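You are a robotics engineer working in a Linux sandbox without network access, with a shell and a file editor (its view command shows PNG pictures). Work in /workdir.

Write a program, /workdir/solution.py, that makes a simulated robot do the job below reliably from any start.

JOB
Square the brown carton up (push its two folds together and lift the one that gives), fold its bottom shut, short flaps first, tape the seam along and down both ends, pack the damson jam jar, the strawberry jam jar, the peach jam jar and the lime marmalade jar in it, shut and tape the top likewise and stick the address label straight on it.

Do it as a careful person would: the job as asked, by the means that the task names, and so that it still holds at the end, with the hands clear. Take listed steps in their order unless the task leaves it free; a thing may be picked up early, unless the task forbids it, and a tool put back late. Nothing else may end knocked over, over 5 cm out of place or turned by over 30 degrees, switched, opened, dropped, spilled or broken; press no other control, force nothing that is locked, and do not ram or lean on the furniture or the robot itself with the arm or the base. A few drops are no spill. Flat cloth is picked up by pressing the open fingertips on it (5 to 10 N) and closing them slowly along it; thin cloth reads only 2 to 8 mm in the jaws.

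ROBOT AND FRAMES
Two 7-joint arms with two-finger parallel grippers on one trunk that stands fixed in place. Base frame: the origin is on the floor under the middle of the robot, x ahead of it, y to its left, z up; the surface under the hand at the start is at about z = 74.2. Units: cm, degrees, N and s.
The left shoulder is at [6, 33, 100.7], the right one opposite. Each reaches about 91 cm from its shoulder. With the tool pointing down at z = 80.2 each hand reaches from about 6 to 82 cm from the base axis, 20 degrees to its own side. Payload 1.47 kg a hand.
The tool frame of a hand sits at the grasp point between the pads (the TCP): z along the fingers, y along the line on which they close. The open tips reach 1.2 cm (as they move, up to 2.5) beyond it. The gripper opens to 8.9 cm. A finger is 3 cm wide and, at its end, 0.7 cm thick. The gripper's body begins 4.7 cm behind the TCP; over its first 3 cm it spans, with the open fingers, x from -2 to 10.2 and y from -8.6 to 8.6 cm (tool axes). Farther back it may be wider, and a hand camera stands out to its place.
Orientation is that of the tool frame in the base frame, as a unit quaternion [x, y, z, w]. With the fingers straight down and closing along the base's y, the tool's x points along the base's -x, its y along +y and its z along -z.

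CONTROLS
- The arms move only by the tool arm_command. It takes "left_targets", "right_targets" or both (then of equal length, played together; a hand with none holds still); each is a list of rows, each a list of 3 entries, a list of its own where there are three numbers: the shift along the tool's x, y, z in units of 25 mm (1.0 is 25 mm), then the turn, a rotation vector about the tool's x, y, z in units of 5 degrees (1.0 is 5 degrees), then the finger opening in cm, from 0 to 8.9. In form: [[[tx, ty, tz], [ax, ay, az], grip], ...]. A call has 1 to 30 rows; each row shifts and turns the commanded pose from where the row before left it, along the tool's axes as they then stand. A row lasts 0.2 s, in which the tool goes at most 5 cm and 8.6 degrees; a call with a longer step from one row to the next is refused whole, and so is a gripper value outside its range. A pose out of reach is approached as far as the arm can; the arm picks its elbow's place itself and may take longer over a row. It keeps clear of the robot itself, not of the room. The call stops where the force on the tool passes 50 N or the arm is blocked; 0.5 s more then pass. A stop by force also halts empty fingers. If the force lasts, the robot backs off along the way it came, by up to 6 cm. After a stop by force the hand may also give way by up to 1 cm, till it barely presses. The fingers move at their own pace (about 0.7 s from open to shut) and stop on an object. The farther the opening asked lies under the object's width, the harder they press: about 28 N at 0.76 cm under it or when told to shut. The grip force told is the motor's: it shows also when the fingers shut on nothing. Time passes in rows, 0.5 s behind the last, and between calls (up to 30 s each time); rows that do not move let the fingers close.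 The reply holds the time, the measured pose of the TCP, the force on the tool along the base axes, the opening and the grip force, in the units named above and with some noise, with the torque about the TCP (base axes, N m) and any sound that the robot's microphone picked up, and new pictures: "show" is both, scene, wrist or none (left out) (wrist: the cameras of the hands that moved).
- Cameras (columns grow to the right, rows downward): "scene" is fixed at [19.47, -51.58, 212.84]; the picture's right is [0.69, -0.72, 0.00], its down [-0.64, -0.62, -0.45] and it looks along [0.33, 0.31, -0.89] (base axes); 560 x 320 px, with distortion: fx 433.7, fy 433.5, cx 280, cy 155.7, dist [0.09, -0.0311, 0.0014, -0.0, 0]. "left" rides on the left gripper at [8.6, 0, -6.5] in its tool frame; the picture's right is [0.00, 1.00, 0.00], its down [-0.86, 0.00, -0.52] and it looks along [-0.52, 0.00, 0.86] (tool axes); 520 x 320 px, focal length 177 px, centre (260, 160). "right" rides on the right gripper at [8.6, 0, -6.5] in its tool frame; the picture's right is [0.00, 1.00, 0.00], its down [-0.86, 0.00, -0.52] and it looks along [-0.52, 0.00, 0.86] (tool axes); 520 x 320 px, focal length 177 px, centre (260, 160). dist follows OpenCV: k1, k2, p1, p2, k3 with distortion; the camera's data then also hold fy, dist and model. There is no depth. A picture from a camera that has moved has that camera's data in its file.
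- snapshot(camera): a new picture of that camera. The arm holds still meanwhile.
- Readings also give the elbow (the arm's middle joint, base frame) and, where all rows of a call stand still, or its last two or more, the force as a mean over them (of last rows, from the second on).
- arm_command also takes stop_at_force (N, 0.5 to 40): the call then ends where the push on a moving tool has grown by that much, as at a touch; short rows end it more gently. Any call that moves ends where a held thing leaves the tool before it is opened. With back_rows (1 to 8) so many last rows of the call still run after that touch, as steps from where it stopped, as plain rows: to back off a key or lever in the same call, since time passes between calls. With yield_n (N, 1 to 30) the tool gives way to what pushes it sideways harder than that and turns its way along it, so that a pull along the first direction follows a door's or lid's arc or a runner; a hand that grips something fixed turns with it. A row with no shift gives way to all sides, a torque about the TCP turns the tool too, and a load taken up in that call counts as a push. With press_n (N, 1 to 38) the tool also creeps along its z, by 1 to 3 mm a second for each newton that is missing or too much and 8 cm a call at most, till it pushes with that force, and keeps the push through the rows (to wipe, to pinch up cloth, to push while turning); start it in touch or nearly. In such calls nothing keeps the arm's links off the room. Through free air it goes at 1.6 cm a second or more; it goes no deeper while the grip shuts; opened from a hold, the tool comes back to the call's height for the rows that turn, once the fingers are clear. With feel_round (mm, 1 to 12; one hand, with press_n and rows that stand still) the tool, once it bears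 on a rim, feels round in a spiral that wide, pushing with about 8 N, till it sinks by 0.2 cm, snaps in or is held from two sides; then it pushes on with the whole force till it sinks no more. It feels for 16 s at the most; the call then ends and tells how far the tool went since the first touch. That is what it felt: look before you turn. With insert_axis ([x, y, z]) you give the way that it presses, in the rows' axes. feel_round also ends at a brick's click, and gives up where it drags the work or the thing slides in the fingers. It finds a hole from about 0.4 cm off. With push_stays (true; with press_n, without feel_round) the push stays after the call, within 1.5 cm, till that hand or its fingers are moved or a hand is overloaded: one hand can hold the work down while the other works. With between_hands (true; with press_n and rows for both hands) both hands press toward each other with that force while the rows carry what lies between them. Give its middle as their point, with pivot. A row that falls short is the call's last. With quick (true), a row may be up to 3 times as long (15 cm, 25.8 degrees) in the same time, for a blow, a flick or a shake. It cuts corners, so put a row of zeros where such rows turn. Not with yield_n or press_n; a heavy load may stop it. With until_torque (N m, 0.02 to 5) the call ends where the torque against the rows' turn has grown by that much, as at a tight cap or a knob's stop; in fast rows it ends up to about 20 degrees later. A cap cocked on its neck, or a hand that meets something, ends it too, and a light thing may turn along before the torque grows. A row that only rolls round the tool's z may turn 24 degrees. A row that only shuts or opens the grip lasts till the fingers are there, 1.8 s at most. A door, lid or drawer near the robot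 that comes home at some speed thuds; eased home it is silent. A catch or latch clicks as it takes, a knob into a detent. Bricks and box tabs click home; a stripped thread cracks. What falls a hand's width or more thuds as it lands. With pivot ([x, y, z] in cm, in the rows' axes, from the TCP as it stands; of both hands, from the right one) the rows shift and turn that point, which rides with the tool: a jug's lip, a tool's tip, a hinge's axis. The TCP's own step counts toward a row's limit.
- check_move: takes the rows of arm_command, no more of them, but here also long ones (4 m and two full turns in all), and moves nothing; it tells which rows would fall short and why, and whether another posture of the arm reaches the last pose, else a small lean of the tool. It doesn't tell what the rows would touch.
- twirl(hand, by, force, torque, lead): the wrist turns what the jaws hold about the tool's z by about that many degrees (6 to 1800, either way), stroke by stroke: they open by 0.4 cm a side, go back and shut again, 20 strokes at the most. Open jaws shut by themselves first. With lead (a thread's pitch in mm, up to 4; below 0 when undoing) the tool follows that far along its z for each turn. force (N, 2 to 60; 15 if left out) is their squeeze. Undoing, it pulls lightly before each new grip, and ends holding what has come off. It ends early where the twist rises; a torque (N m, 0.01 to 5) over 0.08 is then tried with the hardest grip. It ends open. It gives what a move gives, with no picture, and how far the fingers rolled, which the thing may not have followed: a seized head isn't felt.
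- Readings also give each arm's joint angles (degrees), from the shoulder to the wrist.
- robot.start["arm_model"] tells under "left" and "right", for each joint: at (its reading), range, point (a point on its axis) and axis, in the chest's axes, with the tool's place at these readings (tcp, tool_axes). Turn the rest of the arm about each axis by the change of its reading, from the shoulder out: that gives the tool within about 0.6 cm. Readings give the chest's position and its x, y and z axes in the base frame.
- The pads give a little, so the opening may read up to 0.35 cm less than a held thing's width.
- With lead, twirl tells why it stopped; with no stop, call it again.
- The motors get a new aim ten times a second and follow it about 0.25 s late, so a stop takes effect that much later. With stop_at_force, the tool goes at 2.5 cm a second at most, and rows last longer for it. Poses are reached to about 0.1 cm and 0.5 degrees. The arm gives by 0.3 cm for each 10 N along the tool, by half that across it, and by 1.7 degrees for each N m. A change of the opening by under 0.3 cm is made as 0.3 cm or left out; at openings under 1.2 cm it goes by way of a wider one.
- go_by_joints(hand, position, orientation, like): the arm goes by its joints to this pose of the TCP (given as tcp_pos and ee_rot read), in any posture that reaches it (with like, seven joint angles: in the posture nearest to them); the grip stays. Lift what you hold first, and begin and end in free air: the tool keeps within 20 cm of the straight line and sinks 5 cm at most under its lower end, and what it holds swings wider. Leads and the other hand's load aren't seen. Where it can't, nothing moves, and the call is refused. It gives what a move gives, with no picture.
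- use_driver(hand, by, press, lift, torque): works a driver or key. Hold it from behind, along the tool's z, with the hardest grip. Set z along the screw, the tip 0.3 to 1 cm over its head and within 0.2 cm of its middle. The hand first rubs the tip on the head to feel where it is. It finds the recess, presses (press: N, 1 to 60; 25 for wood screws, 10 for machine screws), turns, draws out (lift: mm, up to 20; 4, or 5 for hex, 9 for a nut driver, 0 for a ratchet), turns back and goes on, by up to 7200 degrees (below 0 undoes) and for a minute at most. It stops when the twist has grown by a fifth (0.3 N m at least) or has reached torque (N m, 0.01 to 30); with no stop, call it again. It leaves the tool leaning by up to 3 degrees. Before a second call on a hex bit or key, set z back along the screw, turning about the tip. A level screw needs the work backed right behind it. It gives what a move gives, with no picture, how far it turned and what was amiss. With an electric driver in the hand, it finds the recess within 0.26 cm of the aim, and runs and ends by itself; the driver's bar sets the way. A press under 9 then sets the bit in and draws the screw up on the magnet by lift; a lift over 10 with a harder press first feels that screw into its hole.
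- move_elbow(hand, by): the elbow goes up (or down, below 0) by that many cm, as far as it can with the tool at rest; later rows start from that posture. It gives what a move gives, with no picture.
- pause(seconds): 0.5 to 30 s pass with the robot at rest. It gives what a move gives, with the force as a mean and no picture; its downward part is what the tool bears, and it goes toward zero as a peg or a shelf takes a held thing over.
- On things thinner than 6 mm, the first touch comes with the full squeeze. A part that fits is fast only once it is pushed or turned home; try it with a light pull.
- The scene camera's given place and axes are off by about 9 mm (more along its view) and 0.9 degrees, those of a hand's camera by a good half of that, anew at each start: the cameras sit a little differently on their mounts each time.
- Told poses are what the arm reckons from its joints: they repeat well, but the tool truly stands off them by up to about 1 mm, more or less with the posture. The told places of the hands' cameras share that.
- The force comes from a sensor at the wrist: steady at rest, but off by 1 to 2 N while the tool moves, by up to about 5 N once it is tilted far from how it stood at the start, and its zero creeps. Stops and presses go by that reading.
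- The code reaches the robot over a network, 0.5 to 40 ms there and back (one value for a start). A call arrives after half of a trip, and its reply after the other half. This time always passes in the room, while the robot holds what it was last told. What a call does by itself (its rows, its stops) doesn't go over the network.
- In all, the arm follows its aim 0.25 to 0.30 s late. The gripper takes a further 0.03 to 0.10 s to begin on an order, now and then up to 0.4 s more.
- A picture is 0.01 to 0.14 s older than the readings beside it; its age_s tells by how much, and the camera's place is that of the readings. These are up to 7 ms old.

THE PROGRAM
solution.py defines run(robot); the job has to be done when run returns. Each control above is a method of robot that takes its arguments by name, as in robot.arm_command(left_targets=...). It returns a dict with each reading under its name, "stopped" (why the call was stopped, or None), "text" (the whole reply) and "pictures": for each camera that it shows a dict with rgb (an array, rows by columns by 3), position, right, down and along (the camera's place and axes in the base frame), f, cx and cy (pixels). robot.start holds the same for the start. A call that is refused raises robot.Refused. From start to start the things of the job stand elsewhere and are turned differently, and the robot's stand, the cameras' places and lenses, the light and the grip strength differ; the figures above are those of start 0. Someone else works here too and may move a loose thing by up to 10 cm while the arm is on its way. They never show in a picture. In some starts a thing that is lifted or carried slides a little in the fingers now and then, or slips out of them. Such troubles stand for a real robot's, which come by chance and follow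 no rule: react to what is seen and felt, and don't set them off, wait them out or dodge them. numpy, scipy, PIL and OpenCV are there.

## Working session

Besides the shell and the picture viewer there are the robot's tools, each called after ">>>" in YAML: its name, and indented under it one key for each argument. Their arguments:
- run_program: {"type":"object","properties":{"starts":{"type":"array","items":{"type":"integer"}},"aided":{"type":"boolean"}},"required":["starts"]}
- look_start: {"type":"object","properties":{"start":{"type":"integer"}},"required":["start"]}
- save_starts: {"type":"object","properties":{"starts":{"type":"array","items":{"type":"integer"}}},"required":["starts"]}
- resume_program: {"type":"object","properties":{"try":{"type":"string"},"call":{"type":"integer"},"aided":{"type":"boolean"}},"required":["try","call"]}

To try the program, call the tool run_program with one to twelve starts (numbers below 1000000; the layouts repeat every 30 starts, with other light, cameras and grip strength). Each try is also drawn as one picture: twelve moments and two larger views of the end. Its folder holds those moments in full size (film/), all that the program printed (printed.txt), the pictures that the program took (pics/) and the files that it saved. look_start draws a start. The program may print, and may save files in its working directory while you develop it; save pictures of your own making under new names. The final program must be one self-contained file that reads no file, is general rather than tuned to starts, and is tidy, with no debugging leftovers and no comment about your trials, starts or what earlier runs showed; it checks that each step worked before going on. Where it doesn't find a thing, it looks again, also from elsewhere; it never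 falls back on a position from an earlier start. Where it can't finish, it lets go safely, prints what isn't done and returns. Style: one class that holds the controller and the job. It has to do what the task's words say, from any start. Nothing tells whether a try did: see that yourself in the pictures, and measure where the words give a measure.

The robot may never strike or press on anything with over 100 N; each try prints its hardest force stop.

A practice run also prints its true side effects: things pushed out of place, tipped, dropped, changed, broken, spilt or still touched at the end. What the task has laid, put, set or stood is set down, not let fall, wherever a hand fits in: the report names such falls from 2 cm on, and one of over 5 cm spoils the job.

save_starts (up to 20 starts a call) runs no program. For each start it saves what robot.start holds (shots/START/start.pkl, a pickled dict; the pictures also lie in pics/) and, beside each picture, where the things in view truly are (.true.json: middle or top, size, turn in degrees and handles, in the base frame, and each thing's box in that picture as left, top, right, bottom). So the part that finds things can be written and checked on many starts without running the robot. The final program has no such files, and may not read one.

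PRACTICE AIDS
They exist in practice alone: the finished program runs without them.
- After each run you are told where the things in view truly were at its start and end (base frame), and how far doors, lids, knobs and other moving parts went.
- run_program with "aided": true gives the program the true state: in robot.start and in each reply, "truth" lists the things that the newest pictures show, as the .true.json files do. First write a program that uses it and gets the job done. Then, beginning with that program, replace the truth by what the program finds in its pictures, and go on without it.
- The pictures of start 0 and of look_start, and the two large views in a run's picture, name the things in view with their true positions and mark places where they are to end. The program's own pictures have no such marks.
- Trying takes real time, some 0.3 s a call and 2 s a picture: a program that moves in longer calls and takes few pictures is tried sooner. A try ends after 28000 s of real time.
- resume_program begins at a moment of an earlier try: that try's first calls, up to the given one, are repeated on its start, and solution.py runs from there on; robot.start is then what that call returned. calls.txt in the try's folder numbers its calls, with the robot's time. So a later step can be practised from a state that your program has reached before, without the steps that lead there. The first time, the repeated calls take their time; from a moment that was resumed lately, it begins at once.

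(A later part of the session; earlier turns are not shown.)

```bash
cd /workdir && cat dev/p0_head.py dev/p0_shapes.py dev/p1_motion.py
```

```text
"""Square up a flat carton, tape its bottom, pack four jars, tape its top and stick the label on.

Units are cm, degrees and N in the robot's base frame. A pose is (TCP position, tool axes, finger opening).
The carton's frame: u runs along its length from its left end to its right end, v across it away from the
robot; s, t and h are distances along u, v and upward from the middle of its walls.
"""
import functools
import itertools
import re

import cv2
import numpy as np
from scipy.ndimage import binary_fill_holes
from scipy.optimize import least_squares
from scipy.spatial.transform import Rotation

X, Y, Z = np.eye(3)
HANDS = ('left', 'right')
SIDE = {'left': 1, 'right': -1}

# The robot.
SHOULDER = {'left': np.array([6, 33, 100.7]), 'right': np.array([6, -33, 100.7])}
CAMERA_PLACE, CAMERA_TILT = np.array([8.6, 0, -6.5]), -31
WRIST_LENGTH = 24.7
ARM_GIVE, WRIST_GIVE = 0.05, 2.8e-4  # cm for each N, and radians for each N cm
DOWN = np.diag([1.0, -1.0, -1.0])  # fingers down, camera on the far side
REST = {'left': np.array([38.0, 36, 112]), 'right': np.array([46.0, -36, 114])}
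ELBOW_UP = [0, -10, 0, 110, 0, 80, 0]
ELBOW_OUT = [-70, 35, 65, 115, 30, 55, -40]
WRIST_ROLLED = [0, 0, 0, 102, 32, 30, 96]
ELBOW_WIDE = {'left': [-30, 70, 75, 120, 0, -40, -65], 'right': [-75, 65, 70, 130, 0, -5, -75]}

# The carton. Heights are from the middle of its walls.
HALF_LENGTH, HALF_WIDTH, FLAP, CARD = 10.0, 7.0, 7.0, 0.38
SHORT_HINGE, LONG_HINGE, LID = 4.2, 4.58, 4.96
FLAT_HALF_LENGTH = 17.2
ROLL = -70  # how far from upright the hands are rolled when they begin a quarter turn of the carton
MAT_TOP = 74.2
MIDDLE_HEIGHT = {'flat': 0.55, 'lying': 7.38, 'on flaps': 11.58, 'upright': 4.96}

# The tape gun, from the middle of its outline: along it toward the roller, and across it toward the roll.
GUN_GRIP, GUN_ROLLER, GUN_ROLL = np.array([-5.2, -1.74, 0.25]), np.array([14.1, -5.0, 0]), np.array([4.1, 0.95, 0])
GUN_HEIGHT, GUN_LEAN, GUN_SAG, ROLLER_RADIUS, EDGE_RADIUS = 76.9, 42, 46.5, 1.2, 1.55
ROLLER_AT_WALL = HALF_LENGTH + CARD + ROLLER_RADIUS

JARS = ('damson jam jar', 'strawberry jam jar', 'peach jam jar', 'lime marmalade jar')
JAR_RADIUS, JAR_HEIGHT, JAR_GRIP_HEIGHT, TABLE_TOP = 2.5, 6.2, 4.7, 74.0
JAR_SLOTS = ((-3.9, 2.9, 22), (3.9, 2.9, 22), (-3.9, -2.9, 0), (3.9, -2.9, 0))  # s, t, and the hand's tilt

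# The label: how far its stripe is from its near end, how deep it is gripped, and by what angle it droops from the fingers.
LABEL_HALF_SIZE, LABEL_HEIGHT, LABEL_STRIPE, LABEL_GRIP, LABEL_DROOP = np.array([5.7, 4.6, 0]), 81.5, 4.5, 1.5, 6
MAT_HALF_SIZE = np.array([16, 22, 0])

GOOD_FIT = 0.88

# Ranges of hue, each with a range of saturation and a least brightness.
COLOURS = {'card': [(17, 50, 0.24, 1, 0.1), (28, 68, 0.12, 1, 0.93)], 'mat': [(122, 190, 0.2, 1, 0.12)],
           'red': [(-15, 15, 0.45, 1, 0.12)], 'grey': [(0, 360, 0, 0.24, 0.12)],
           'damson jam jar': [(255, 335, 0.33, 1, 0.12)], 'strawberry jam jar': [(-15, 12, 0.36, 1, 0.12)],
           'peach jam jar': [(13, 27, 0.3, 1, 0.4), (27, 32.5, 0.5, 1, 0.4), (32.5, 42, 0.5, 1, 0.93)],
           'lime marmalade jar': [(58, 120, 0.33, 1, 0.12)]}


def sin(degrees):
    return np.sin(np.radians(degrees))


def cos(degrees):
    return np.cos(np.radians(degrees))


def unit(vector):
    return np.asarray(vector, float) / np.linalg.norm(vector)


def heading(degrees):
    return np.array([cos(degrees), sin(degrees), 0.0])


def bearing(vector):
    return np.degrees(np.arctan2(vector[1], vector[0]))


def turned(axis, degrees):
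    return cv2.Rodrigues(unit(axis) * np.radians(degrees))[0]


def turn_vector(matrix):
    return np.degrees(cv2.Rodrigues(matrix)[0].ravel())


def tool_axes(fingers, camera):
    """Tool axes with the fingers along one direction and the camera's side toward another."""
    z = unit(fingers)
    x = unit(camera - z * (camera @ z))
    return np.column_stack([x, np.cross(z, x), z])


def leaning(toward, tilt, camera):
    """Tool axes with the fingers down and the wrist leaning toward a level direction."""
    return tool_axes(-sin(tilt) * unit(toward) - cos(tilt) * Z, camera)


def finger_reach(opening):
    """How far the fingertips stand beyond the TCP."""
    return 1.2 + 1.3 * np.sqrt(max(0.0, 1 - (opening / 8.9) ** 2.2))


def by_tips(tips, axes, opening=0.0):
    return tips - finger_reach(opening) * axes[:, 2], axes, opening


def moved(pose, shift):
    return (pose[0] + shift, *pose[1:])


def swing_and_twist(hand, axes):
    """Tool axes as a swing of the fingers from straight down and a twist about them, within the wrist's range."""
    across = np.cross(-Z, axes[:, 2])
    size = np.linalg.norm(across)
    swing = across / size * np.arctan2(size, -axes[2, 2]) if size > 1e-9 else np.zeros(3)
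    rest = DOWN @ cv2.Rodrigues(swing)[0].T @ axes
    twist = bearing(rest[:, 0])
    return swing, twist + 360 * SIDE[hand] * (twist * SIDE[hand] < -172)


def reach_left_over(hand, pose):
    """How much farther the arm could stretch at this pose."""
    arm = pose[0] - WRIST_LENGTH * pose[1][:, 2] - SHOULDER[hand]
    along = unit(arm) @ pose[1][:, 2]
    return np.sqrt(64.9 ** 2 - (7.6 * along) ** 2) + 7.6 * np.sqrt(1 - along ** 2) - np.linalg.norm(arm)



# A solid is a set of points that stands for its convex hull, and a shape is a list of solids.

def block(middle, half, axes=np.eye(3)):
    return middle + (np.array(list(itertools.product((-1, 1), repeat=3))) * half) @ axes.T


def drum(middle, radius, half_height):
    return np.array([middle + radius * heading(a) + z * Z for a in range(0, 360, 10) for z in (-half_height, half_height)])


def placed(shape, place, axes):
    return [place + solid @ axes.T for solid in shape]


def carton_shape(stance, skew, leans):
    """The carton about its middle, with its end walls `skew` out of square.

    `leans` tells, for its bottom and its top, how far the short flaps, the near and the far long flap lean in.
    """
    if stance == 'flat':
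        return [block(-0.1 * Z, [FLAT_HALF_LENGTH, LONG_HINGE + FLAP, 0.45])]
    shape = []
    for out, apart, half, hinge, which in ((X, HALF_LENGTH, HALF_WIDTH, SHORT_HINGE, 0), (-X, HALF_LENGTH, HALF_WIDTH, SHORT_HINGE, 0),
                                           (-Y, HALF_WIDTH, HALF_LENGTH, LONG_HINGE, 1), (Y, HALF_WIDTH, HALF_LENGTH, LONG_HINGE, 2)):
        along = np.cross(Z, out)
        shape.append(block((apart + CARD / 2) * out, [half + CARD, CARD / 2, LONG_HINGE], np.column_stack([along, out, Z])))
        for end, lean in zip((-Z, Z), leans[:, which]):
            flap, face = cos(lean) * end - sin(lean) * out, sin(lean) * end + cos(lean) * out
            shape.append(block(apart * out + hinge * end + FLAP / 2 * flap + CARD / 2 * face, [half, CARD / 2, FLAP / 2],
                               np.column_stack([along, face, flap])))
    turn = turned(X, {'upright': 0, 'lying': 90, 'on flaps': 180}[stance])
    return placed(shape, np.zeros(3), turn @ np.column_stack([X, sin(skew) * X + cos(skew) * Y, Z]))


def gun_shape():
    """The red parts of the tape gun: the core of its roll and its handle."""
    return [drum(GUN_ROLL + 2.6 * Z, 3.7, 0.05), block([-9.2, GUN_GRIP[1], GUN_GRIP[2]], [6.1, 1.05, 1.4])]


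def hand_shape(opening):
    """The two fingers, their links, and then the rest of the hand."""
    return ([block([0, side * (opening / 2 + 0.8), finger_reach(opening) - 3], [1.9, 1.3, 3.5]) for side in (-1, 1)]
            + [block([0, side * (opening / 4 + 4), -4.5], [2.2, 2.6, 2.2]) for side in (-1, 1)]
            + [block([0, 0, -16], [5, 6, 11.5]), block([8, 0, -7.5], [3, 5, 2.5])])


def hand_outline(opening):
    """Points on the outside of a hand and its wrist."""
    tip, links = finger_reach(opening), 5 + 3.6 * opening / 8.9
    parts = [((-1.5, 1.5), (opening / 2 + 0.7,), (tip,)), ((-1.5, 1.5), (opening / 2 + 1.2,), (tip - 3,)),
             ((-1.8, 1.8), (links,), (-4.3, -6)), ((-2.3, 2.3), (0, 2.6, 5.2), (-4.7,)), ((-6,), (2,), (-9, -12)),
             ((-3.8, 0, 3.8), (0, 4), (-9, -12, -15)), ((7, 10.2), (0, 2.3, 4.5), (-5.5, -9)),
             ((-4.8, 0, 4.8), (0, 4.5), (-18, -21, -24, -27))]
    return np.array([(x, side * y, z) for part in parts for x, y, z in itertools.product(*part) for side in (-1, 1)])


def project(view, points):
    local = (points - view['place']) @ view['axes']
    return view['centre'] + view['f'] * local[..., :2] / np.maximum(local[..., 2:], 0.5)


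def rays(view, pixels):
    return np.insert((pixels - view['centre']) / view['f'], 2, 1, axis=-1) @ view['axes'].T


def on_level(view, pixels, height):
    """Where the rays through some pixels meet a level plane."""
    along = rays(view, pixels)
    return view['place'] + along * (height - view['place'][2]) / np.minimum(along[..., 2:], -1e-3)


def drawn(view, shape):
    """How much of each pixel a shape covers."""
    rows, columns = view['hsv'].shape[:2]
    canvas = np.zeros((2 * rows, 2 * columns), np.uint8)
    for solid in shape:
        if ((solid - view['place']) @ view['axes'][:, 2]).max() > 1:
            cv2.fillConvexPoly(canvas, cv2.convexHull(np.int32(32 * project(view, solid) - 8)), 255, shift=4)
    return cv2.resize(canvas, (columns, rows), interpolation=cv2.INTER_AREA).astype(np.float32) / 255


def coloured(view, colour):
    hue, saturation, value = cv2.split(view['hsv'])
    return np.any([((hue - first) % 360 < last - first) & (palest <= saturation) & (saturation <= deepest) & (value > least)
                   for first, last, palest, deepest, least in COLOURS[colour]], axis=0)


def grown(mask, pixels):
    return cv2.dilate(mask.astype(np.uint8), np.ones((2 * pixels + 1,) * 2, np.uint8)) > 0


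def patches(mask, least):
    """The pixels of each connected patch of a mask, the largest first."""
    _, labels, stats, _ = cv2.connectedComponentsWithStats(grown(~grown(~mask, 1), 1).astype(np.uint8))
    order = [index for index in 1 + np.argsort(-stats[1:, 4]) if stats[index, 4] >= least]
    return [np.argwhere(labels == index)[:, ::-1] + 0.5 for index in order]


def corrected(view, error):
    """A view with its camera shifted along, and turned about, its own axes."""
    return {**view, 'place': view['place'] + view['axes'] @ error[:3],
            'axes': view['axes'] @ cv2.Rodrigues(np.radians(error[3:]))[0]}


def mount_errors(views):
    """How the hands' cameras must sit on their mounts for the rays to the same spots in different views to meet."""
    def gaps(one, other, pixels, other_pixels):
        base = unit(other['place'] - one['place'])
        a, b = (along / np.linalg.norm(along, axis=1, keepdims=True) for along in (rays(one, pixels), rays(other, other_pixels)))
        across_a, across_b = np.cross(base, a), np.cross(base, b)
        return one['f'] * (across_a * b).sum(1) / np.sqrt((across_a ** 2 + across_b ** 2).sum(1))

    def misfit(errors):
        true = [corrected(view, errors[:6] if view['hand'] == 'left' else errors[6:]) for view in views]
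        return np.concatenate([gaps(true[i], true[j], a, b) for i, j, a, b in pairs] + [0.5 * errors])

    finder, pairs = cv2.SIFT_create(contrastThreshold=0.01, enable_precise_upscale=True), []
    spots = [finder.detectAndCompute(np.uint8(255 * view['rgb'].mean(2)), np.uint8(view['clear'])) for view in views]
    for i, j in itertools.combinations(range(len(views)), 2):
        alike = [spots[i][0][best.queryIdx].pt + spots[j][0][best.trainIdx].pt
                 for best, second in cv2.BFMatcher().knnMatch(spots[i][1], spots[j][1], k=2)
                 if best.distance < 0.75 * second.distance]
        if len(alike) >= 8 and np.linalg.norm(views[i]['place'] - views[j]['place']) > 5:
            a, b = np.hsplit(np.array(alike) + 0.5, 2)
            near = abs(gaps(views[i], views[j], a, b)) < 8
            pairs.append((i, j, a[near], b[near]))
    errors = np.zeros(12)
    for scale in (2, 0.3):
        errors = least_squares(misfit, errors, loss='cauchy', f_scale=scale).x
    return {'left': errors[:6], 'right': errors[6:]}


def fit(targets, model, guess, spread, blurs=(12, 5, 2)):
    """The values with which a model's outlines lie best on what pictures show, and how well they agree (0 to 1).

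    A target is (pixels that show the thing, pixels that count); the model gives a drawing for each target.
    `spread` says how far the values may be from the guess, in cm or degrees.
    """
    def misfit(values, blur):
        parts = [cv2.resize((drawing - seen) * counts, None, fx=1.5 / blur, fy=1.5 / blur, interpolation=cv2.INTER_AREA)
                 for drawing, (seen, counts) in zip(model(values), targets)]
        parts = [cv2.GaussianBlur(part, (0, 0), 1.5).ravel() for part in parts]
        return np.r_[np.concatenate(parts) * np.sqrt(blur), (values - guess) / spread]

    best = np.array(guess, float)
    for blur in blurs:
        steps = np.eye(len(best)) * 0.2 * np.sqrt(blur)
        for _ in range(6):
            slopes = np.column_stack([(misfit(best + step, blur) - misfit(best - step, blur)) / (2 * step.max())
                                      for step in steps])
            change = np.linalg.lstsq(slopes, -misfit(best, blur), rcond=None)[0]
            best += change
            if np.abs(change).max() < 0.02 * blur:
                break
    both = either = 0
    for drawing, (seen, counts) in zip(model(best), targets):
        inside = drawing > 0.5
        near = grown(inside, 1 + int(0.1 * np.sqrt(inside.sum()))) & counts
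        both += (inside & seen & counts).sum()
        either += max(((inside | seen) & near).sum(), 0.4 * inside.sum(), 30)
    return best, both / either



class Trouble(Exception):
    """A step did not work."""


class Refusal(Trouble):
    """The robot refused a call."""


class Slipped(Trouble):
    """What a hand carried has left it."""


class CartonPacker:
    def __init__(self, robot):
        self.robot = robot
        self.reading = dict(robot.start)
        self.arms = robot.start.get('arm_model')
        self.aim = {hand: (*self.pose(hand), 0.0 if self.reading[hand + '_finger_force'] > 10
                           else min(8.9, self.opening(hand))) for hand in HANDS}
        self.camera_error = {hand: np.zeros(6) for hand in HANDS}
        self.white = {hand: np.ones(3, np.float32) for hand in HANDS}
        self.held = self.mat = self.label = self.gun = self.gun_home = self.roller = self.gun_axes = None
        self.middle, self.u, self.v, self.skew, self.leans = np.zeros(3), -Y, X, 0, np.zeros((2, 3))
        self.stance, self.possible_stances = 'flat', set()
        self.label_in_hand = self.label_laid = False
        self.jars, self.lifted, self.packed, self.sounds = {}, set(), {}, ''

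    # ---------------------------------------------------------------- readings and motion

    def call(self, control, **arguments):
        try:
            reply = getattr(self.robot, control)(**arguments)
        except self.robot.Refused as refusal:
            raise Refusal(f'the robot refused a move ({refusal})') from None
        self.reading.update(reply)
        self.sounds += reply.get('heard') or ''
        return reply

    def pose(self, hand):
        return (np.array(self.reading[hand + '_tcp_pos'], float),
                Rotation.from_quat(self.reading[hand + '_ee_rot']).as_matrix())

    def opening(self, hand):
        return self.reading[hand + '_gripper_width']

    def force(self, hand):
        return np.array(self.reading[hand + '_contact_force'], float)

    def tips(self, hand):
        position, axes = self.pose(hand)
        return position + finger_reach(min(8.9, self.opening(hand))) * axes[:, 2]

    def path(self, ways, step, turn, rows, on):
        """The poses, row by row, that take each hand through its waypoints."""
        paths = {hand: [self.aim[hand] if on else (*self.pose(hand), self.aim[hand][2])] for hand in ways}
        for index in range(max(map(len, ways.values()))):
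            legs, count = {}, rows
            for hand, way in ways.items():
                start, given = paths[hand][-1], (*way[min(index, len(way) - 1)], None, None)
                end = [old if new is None else new for old, new in zip(start, given)]
                (swing0, twist0), (swing1, twist1) = (swing_and_twist(hand, pose[1]) for pose in (start, end))
                degrees = np.degrees(np.linalg.norm(swing1 - swing0)) + abs(twist1 - twist0)
                if degrees < 40:
                    degrees = 1.05 * np.linalg.norm(turn_vector(start[1].T @ end[1]))
                count = max(count, int(np.ceil(max(np.linalg.norm(end[0] - start[0]) / step, degrees / turn))))
                legs[hand] = np.r_[start[0], swing0, twist0], np.r_[end[0], swing1, twist1], end[2]
            for hand, (first, last, opening) in legs.items():
                for row in np.linspace(first, last, count + 1)[1:]:
                    paths[hand].append((row[:3], cv2.Rodrigues(row[3:6])[0] @ DOWN @ turned(Z, row[6]), opening))
        return paths

    @staticmethod
    def rows_of(path):
        return [[(axes.T @ (end - start) / 2.5).tolist(), (turn_vector(axes.T @ end_axes) / 5).tolist(), float(opening)]
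                for (start, axes, _), (end, end_axes, opening) in zip(path, path[1:])]

    def move(self, left=None, right=None, step=4.5, turn=8.4, rows=1, hold=0, on=False, **options):
        """Take the hands through poses; a part left out or None stays. Tells whether they got there untouched.

        The way starts from the measured pose, or with `on` from the last aim, which keeps a push as it is.
        """
        ways = {hand: way if isinstance(way, list) else [way]
                for hand, way in zip(HANDS, (left, right)) if way is not None}
        paths = {hand: path + path[-1:] * hold for hand, path in self.path(ways, step, turn, rows, on).items()}
        while min(map(len, paths.values())) > 1:
            parts = {hand: path[:31] for hand, path in paths.items()}
            reply = self.call('arm_command', **{hand + '_targets': self.rows_of(part) for hand, part in parts.items()},
                              **options)
            stop, short = reply['stopped'] or '', 'out of reach' in reply['text']
            self.aim.update({hand: part[-1] for hand, part in parts.items()})
            for hand in HANDS if stop else parts if short or 'press_n' in options else ():
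                self.aim[hand] = (*self.pose(hand), self.aim[hand][2])
            self.check_hold()
            self.need(not short, 'a hand could not reach its place')
            if 'left the tool' in stop:
                row = int(re.search(r'row (\d+)', stop).group(1))
                paths = self.path({hand: path[row:] for hand, path in paths.items()}, step, turn, 1, False)
            elif stop:
                self.need('stop_at_force' in options, 'a hand met something in its way')
                return False
            else:
                paths = {hand: path[30:] for hand, path in paths.items()}
        return True

    def shift(self, hand, by, **options):
        start = self.aim[hand] if options.get('on') else self.pose(hand)
        return self.move(**{hand: (start[0] + by,)}, **options)

    def grip(self, hand, opening):
        self.move(**{hand: (None, None, opening)}, on=True)
        return self.opening(hand)

    def bear(self, hand, push, free, travel=2.0):
        """Feel ahead till the hand pushes with a force and nothing sideways, by the reading `free` of no touch."""
        start, size = self.aim[hand][0], np.linalg.norm(push)
        for _ in range(14):
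            felt, fingers = free - self.force(hand), self.aim[hand][1][:, 2]
            missing = push - felt
            if np.linalg.norm(missing) < max(1.0, 0.15 * size):
                return True
            if np.linalg.norm(self.pose(hand)[0] - start) > travel:
                break
            step = 0.06 * missing - 0.035 * fingers * (fingers @ missing)
            if felt @ push < size:
                step = 0.4 * push / size
            self.shift(hand, step / max(1, np.linalg.norm(step) / 0.7), step=0.5, hold=1, on=True)
        return felt @ push > 0.6 * size ** 2

    def posed(self, hand, angles):
        """The pose that a hand has at some joint angles."""
        model = self.arms[hand]
        position, axes = np.array(model['tcp']), np.array(model['tool_axes']).T
        for angle, at, point, axis in reversed(list(zip(angles, model['at'], model['point'], model['axis']))):
            turn = turned(axis, angle - at)
            position, axes = point + turn @ (position - point), turn @ axes
        return position + self.reading['chest position'], axes

    def go(self, hand, pose, like):
        """Take a hand through free air to a pose, in the arm's posture that is nearest to some joint angles.

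        Where the robot finds no way there, the tool is led along a share of the way that turning the joints evenly gives.
        """
        for share in (1 / 3, 1 / 2, 1):
            try:
                reply = self.call('go_by_joints', hand=hand, position=pose[0].tolist(), like=list(like),
                                  orientation=Rotation.from_matrix(pose[1]).as_quat().tolist())
            except Refusal:
                angles, off = np.array(self.reading[hand + '_joint angles']), pose[0] - self.posed(hand, like)[0]
                lowest = [-np.inf, -np.inf, min(self.pose(hand)[0][2], pose[0][2])]
                way = [moved(self.posed(hand, angles + f * (like - angles)), f * off) for f in np.linspace(0, share, 6)[1:]]
                self.move(**{hand: [(np.maximum(position, lowest), axes) for position, axes in way] + [pose[:2]] * (share == 1)})
                continue
            self.aim[hand] = (*self.pose(hand), self.aim[hand][2])
            self.check_hold()
            self.need(not reply['stopped'], 'a hand met something in its way')
            return

    def carries(self, hand):
        return self.held[1] if self.held and self.held[0] == hand else None

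    def check_hold(self):
        """Notice when the fingers have shut on nothing, although they should carry a thing."""
        if self.held and self.opening(self.held[0]) < 1:
            name, self.held = self.held[1], None
            raise Slipped(f'the {name} slipped out of the fingers')

    def rest(self, hand):
        self.go(hand, (REST[hand], DOWN), ELBOW_UP)

    def need(self, condition, trouble):
        if not condition:
            raise Trouble(trouble)

    def mark(self, tag, *values):
        pass
```

```bash
cd /workdir && cat dev/p2_vision.py
```

```text
    # ---------------------------------------------------------------- seeing

    def view(self, hand, picture=None):
        """A hand camera's picture with its true place, and with the pixels that no hand or arm hides."""
        picture = picture or self.call('snapshot', camera=hand)['pictures'][hand]
        rgb = cv2.GaussianBlur(picture['rgb'].astype(np.float32) / 255, (0, 0), 0.7)
        view = corrected({'hand': hand, 'rgb': rgb, 'hsv': cv2.cvtColor(rgb * self.white[hand], cv2.COLOR_RGB2HSV), 'f': picture['f'],
                          'place': np.array(picture['position']), 'centre': np.array([picture['cx'], picture['cy']]),
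                          'axes': np.column_stack([picture[axis] for axis in ('right', 'down', 'along')])},
                         self.camera_error[hand])
        other = HANDS[hand == 'left']
        position, axes = self.pose(other)
        forearm = np.vstack([block(joint, 6) for joint in (position - WRIST_LENGTH * axes[:, 2],
                                                           np.array(self.reading[other + '_elbow']))])
        hidden = (placed(hand_shape(min(8.9, self.opening(hand)))[:4], *self.pose(hand))
                  + placed(hand_shape(min(8.9, self.opening(other))), position, axes) + [forearm])
        if self.carries(hand) in JARS:
            hidden += placed([drum(1.5 * Z, 3.2, 4)], *self.pose(hand))
        return {**view, 'clear': drawn(view, hidden) == 0}

    @staticmethod
    def camera_at(hand, target, offset, down=-X):
        """The pose of an open hand whose camera sees a target well clear of the fingers, from as near an offset as it can."""
        place = target + offset
        while True:
            axes = tool_axes(target - place, down) @ turned(Y, 15 + CAMERA_TILT) @ turned(Z, 180)
            pose = place - axes @ CAMERA_PLACE, axes, 8.9
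            spare = reach_left_over(hand, pose)
            if 2.5 < spare < 42:
                return pose
            place = place + unit(SHOULDER[hand] + 10 * Z - place) * (1 if spare < 20 else -1)

    def look(self, hand, target, offset, down=-X):
        self.move(**{hand: self.camera_at(hand, target, offset, down)[:2 if self.carries(hand) else 3]})
        return self.view(hand)

    def survey(self):
        """Look over the table from several places: find the mat and the jars, and calibrate the hands' cameras."""
        views = [self.view(hand, self.robot.start['pictures'][hand]) for hand in HANDS]
        for hand in HANDS:
            self.rest(hand)
        for target in ([62, -22, MAT_TOP], [55, -40, MAT_TOP], [55, 0, MAT_TOP]):
            views.append(self.look('right', np.array(target), [-3, 0, 48]))
            self.mat = self.fit_mat(views[-1])
            if self.mat is not None:
                break
        self.need(self.mat is not None, 'the packing mat is not to be seen')
        overview, targets = len(views) - 1, {'left': self.mat + 33 * Y, 'right': self.mat - 17 * Y}
        for offset, twist in (((-5, 4, 29), 60), ((-24, 5, 27), -5), ((-7, 0, 40), -10)):
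            for hand, target in targets.items():
                self.go(hand, self.camera_at(hand, target, np.multiply(offset, [1, SIDE[hand], 1]),
                                             -heading(SIDE[hand] * twist)), ELBOW_UP)
            views += [self.view(hand) for hand in HANDS]
        views = self.calibrated(views)
        self.mat = self.fit_mat(views[overview])
        self.mark('mat', self.mat)
        self.set_carton(self.mat, -Y, 'flat')
        self.gun = self.fit_gun(views[-1])
        for view in views[-4::2]:
            self.note_jars(view)
            self.label = self.fit_label(view, LABEL_HEIGHT) or self.label
        self.rest('left')

    def calibrated(self, views):
        """Set the cameras' errors and tints from the first views, and give these views as they truly are."""
        self.camera_error = mount_errors(views)
        self.mark('calibrated', *self.camera_error.values())
        for view in views[-2:]:
            table = view['clear'] & (drawn(view, [block(self.mat, [16, 45, 0])]) > 0) & coloured(view, 'grey')
            tint = np.median(view['rgb'][table & (view['hsv'][..., 2] < 0.95)], axis=0)
            self.white[view['hand']] = tint.mean() / tint
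        return [{**corrected(view, self.camera_error[view['hand']]),
                 'hsv': cv2.cvtColor(view['rgb'] * self.white[view['hand']], cv2.COLOR_RGB2HSV)} for view in views]

    @staticmethod
    def fit_mat(view):
        """The middle of the green mat; or None."""
        green = [on_level(view, patch, MAT_TOP) for patch in patches(coloured(view, 'mat'), 300)]
        if not green or len(green[0]) < 1000:
            return None
        points = np.vstack([part for part in green if np.linalg.norm(part.mean(0) - green[0].mean(0)) < 45])
        covered = grown(coloured(view, 'card') | coloured(view, 'red'), 2)
        values, _ = fit([(coloured(view, 'mat'), view['clear'] & ~covered)],
                        lambda values: [drawn(view, [block(np.r_[values, MAT_TOP], MAT_HALF_SIZE)])],
                        np.percentile(points[:, :2], [0.5, 99.5], axis=0).mean(0), [5, 5])
        return np.r_[values, MAT_TOP]

    def on_table(self, point):
        return abs(point[0] - self.mat[0]) < 19 and -45 < point[1] - self.mat[1] < 56

    def near_mat(self, point):
        return abs(point[0] - self.mat[0]) < 18 and abs(point[1] - self.mat[1]) < 28

    def fit_carton(self, view, stance, any_flaps):
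        """How well the carton, standing so, fits a picture, and then its middle, direction, skew and upper flaps' leans."""
        def outline(values):
            leans = np.array([self.leans[0], values[4:]] if stance == 'upright' else [values[4:], self.leans[1]])
            return [drawn(view, placed(carton_shape(stance, values[3], leans), np.r_[values[:2], height], turned(Z, values[2])))]

        height = MAT_TOP + MIDDLE_HEIGHT[stance]
        may_skew = stance in ('flat', 'on flaps') and (any_flaps or self.leans[0].min() < 30)
        card = grown(~grown(~coloured(view, 'card'), 1), 1)
        card = ~grown(~grown(card, 3), 3)
        counts = view['clear'] & (card | ~binary_fill_holes(card))
        if self.gun:
            counts = counts & (drawn(view, placed([drum(GUN_ROLL, 6, 3)], self.gun[0], turned(Z, self.gun[1]))) == 0)
        places = [np.r_[self.middle[:2], bearing(self.u)]]
        for patch in patches(card & counts, 1500)[:3]:
            points = on_level(view, patch, height + (0 if stance == 'flat' else LID))
            place, size, angle = cv2.minAreaRect(points[:, :2].astype(np.float32))
            turn = (angle + 90 * (size[1] > size[0]) - bearing(self.u) + 90) % 180 - 90
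            if self.near_mat(place):
                places += [np.r_[place, bearing(self.u) + more] for more in (turn, 0)]
        flaps = self.leans[int(stance == 'upright')]
        guesses = [flaps] + [[flaps[0], 0, 0], [flaps[0], 45, 45]] * any_flaps
        spread = np.r_[9, 9, 30, 10 if may_skew else 0.3, np.maximum(0.1 + 40 * any_flaps, -flaps / 3)]
        best = 0, stance, None
        for place in places:
            for guess in guesses:
                values, agreement = fit([(card, counts)], outline, np.r_[place, 0, guess], spread)
                self.mark('carton fit', stance, values, agreement)
                if agreement > best[0] and self.near_mat(values):
                    best = agreement, stance, values
            if best[0] > GOOD_FIT:
                break
        return best

    def find_carton(self, beside_left=False, any_flaps=False):
        """Look where the carton is, in which of the stances that it may have, and on request how its flaps lean."""
        for aside in (0, 0, 8 * Z - 6 * X, 8 * Z - 10 * Y):
            offset = {'flat': -2 * X + 32 * Z, 'lying': -17 * X + 27 * Z, 'on flaps': -3 * X + 35 * Z,
                      'upright': -1 * X + 41 * Z}[self.stance]
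            offset, down = (8 * self.u - 4 * self.v + 28 * Z, -self.v) if beside_left else (offset, -X)
            view = self.look('right', self.middle, offset + aside, down)
            agreement, stance, values = max((self.fit_carton(view, stance, any_flaps) for stance in self.possible_stances),
                                            key=lambda one: one[0])
            if agreement > GOOD_FIT:
                before = self.middle
                self.set_carton(values, heading(values[2]), stance)
                if np.linalg.norm(self.middle - before) < 6:
                    self.skew, self.possible_stances = values[3], {stance}
                    if any_flaps:
                        self.upper_flaps()[:] = np.minimum(90, values[4:])
                    return view
        self.need(False, 'the carton is not to be seen as it should stand')

    def fit_gun(self, view):
        """The middle and the direction of the tape gun where it lies; or None."""
        def outline(values):
            return [drawn(view, placed(gun_shape(), np.r_[values[:2], GUN_HEIGHT], turned(Z, values[2])))]

        red = coloured(view, 'red')
        parts = [on_level(view, patch, GUN_HEIGHT + 2).mean(0) for patch in patches(red & view['clear'], 150)[:5]]
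        found = []
        for core, handle in itertools.permutations(parts, 2):
            if 8 < np.linalg.norm(core - handle) < 16 and self.on_table(core):
                yaw = bearing(core - handle) - 11
                guess = np.r_[(core - turned(Z, yaw) @ GUN_ROLL)[:2], yaw]
                found.append(fit([(red, view['clear'])], outline, guess, [3, 3, 20], (5, 2)))
        values, agreement = max(found, key=lambda one: one[1], default=(None, 0))
        self.mark('gun fit', values, agreement)
        return (np.r_[values[:2], GUN_HEIGHT], values[2]) if agreement > 0.7 else None

    def find_gun(self):
        place = self.gun[0] if self.gun else self.mat - 32 * Y
        for offset in ([-6, 0, 32], [-6, 0, 32], [-10, 0, 45], [-10, 15, 45], [-10, -15, 45]):
            found = self.fit_gun(self.look('right', place, offset))
            if found and np.linalg.norm(found[0] - place) < 6:
                self.gun = found
                return
            place = found[0] if found else place
        self.need(False, 'the tape gun is not to be seen')

    def find_gun_in_hand(self):
        """Look how the gun hangs between the fingers, and so where its roller is. Tells whether it is well held."""
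        view, (position, axes) = self.view('right'), self.pose('right')

        def in_hand(sag, along, deeper):
            turn = turned(Y, -sag) @ DOWN
            return turn @ ([along, 0, deeper] - GUN_GRIP), turn

        def outline(values):
            return [drawn(view, placed(placed(gun_shape()[:1], *in_hand(*values)), position, axes))]

        counts = view['clear'] & ~grown(drawn(view, placed(placed(gun_shape()[1:], *in_hand(GUN_SAG, 0, 0)), position, axes)) > 0, 8)
        values, agreement = fit([(coloured(view, 'red'), counts)], outline, [GUN_SAG, 0, 0], [10, 2, 0.3])
        self.mark('gun in hand', values, agreement)
        place, turn = in_hand(*values)
        self.gun_axes, self.roller = turn @ DOWN, place + turn @ GUN_ROLLER
        return agreement > 0.8 and abs(values[0] - GUN_SAG) < 10 and abs(values[1]) < 2.5

    def fit_jar(self, view, name):
        """The middle of a jar that stands upright on the table; or None."""
        def outline(values):
            return [drawn(view, [drum(np.r_[values, height], JAR_RADIUS - 0.1, JAR_HEIGHT / 2)])]

        seen, height, found = coloured(view, name), TABLE_TOP + JAR_HEIGHT / 2, []
        for patch in patches(seen & view['clear'], 60)[:6]:
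            guess = on_level(view, patch, TABLE_TOP + 0.7 * JAR_HEIGHT).mean(0)
            at_carton = all(abs([self.u, self.v] @ (guess - self.middle)) < [HALF_LENGTH + 2, HALF_WIDTH + 2])
            if not self.on_table(guess) or at_carton or (self.gun and np.linalg.norm(guess - self.gun[0]) < 16):
                continue
            lid = drawn(view, [drum(np.r_[guess[:2], TABLE_TOP + JAR_HEIGHT], JAR_RADIUS + 0.6, 0)]) > 0
            paper = (outline(guess[:2])[0] > 0) & ~lid & ~seen
            found.append(fit([(seen, view['clear'] & ~paper)], outline, guess[:2], [2, 2], (5, 2)))
        values, agreement = max(found, key=lambda one: one[1], default=(None, 0))
        self.mark('fit ' + name, values, agreement)
        return np.r_[values, height] if agreement > 0.6 else None

    def note_jars(self, view):
        for name in JARS:
            place = None if name in self.packed else self.fit_jar(view, name)
            if place is not None:
                self.jars[name] = place

    def look_into_carton(self):
        """Find the open carton, and note where in it (s, t) the jars are."""
        view, lids = self.find_carton(), JAR_HEIGHT - SHORT_HINGE
        inside = drawn(view, [block(self.at(0, 0, lids), [HALF_LENGTH, HALF_WIDTH, 0], turned(Z, bearing(self.u)))]) > 0.5
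        self.packed = {}
        for name in self.lifted:
            for patch in patches(coloured(view, name) & inside & view['clear'], 90)[:1]:
                self.packed[name] = [self.u, self.v] @ (on_level(view, patch, self.middle[2] + lids).mean(0) - self.middle)
                self.jars.pop(name, None)
        self.mark('packed', *self.packed.values(), 0)

    @staticmethod
    def stripes(view, height):
        """The middle and the crosswise direction of each red patch on a level that could be the label's stripe."""
        found = []
        for patch in patches(grown(coloured(view, 'red'), 2), 80)[:8]:
            points = on_level(view, patch, height)[:, :2]
            variances, directions = np.linalg.eigh(np.cov(points.T))
            width, length = np.sqrt(12 * np.abs(variances))
            if 5 < length < 11 and width < 3.5:
                found.append(np.r_[points.mean(0), (bearing(directions[:, 0]) + 90) % 180 - 90])
        return found

    def fit_label(self, view, height):
        """The middle and the direction of the label, lying level; or None."""
        def outline(values):
            return [drawn(view, [block(np.r_[values[:2], height], LABEL_HALF_SIZE, turned(Z, values[2]))])]

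        found, value = [], view['hsv'][..., 2]
        for guess in filter(self.on_table, self.stripes(view, height)):
            paper = coloured(view, 'grey') & (value > 0.62 * np.percentile(value[outline(guess)[0] > 0], 80))
            printed = drawn(view, [block(np.r_[guess[:2], height], LABEL_HALF_SIZE - [1.2, 0.8, 0], turned(Z, guess[2]))])
            found.append(fit([(paper | (printed > 0), view['clear'])], outline, guess, [1.5, 1.5, 6], (3, 1.5)))
        values, agreement = max(found, key=lambda one: one[1], default=(None, 0))
        self.mark('label fit', values, agreement)
        return (np.r_[values[:2], height], values[2]) if agreement > 0.7 else None

    def shows_tape(self, view, stations):
        """Whether the carton's colour is much deeper at each of these places (s, h) on the seam than beside it."""
        def depth(s, t, h):
            column, row = project(view, self.at(s, t, h))
            return cv2.getRectSubPix(view['hsv'][..., 1], (3, 3), (column, row)).mean()

        more = [min(depth(s, t, h) for t in (-0.5, 0.5)) - min(depth(s, t, h) for t in (-5.2, 5.2)) for s, h in stations]
        self.mark('tape', np.array(more))
        return min(more) > 0.08
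```

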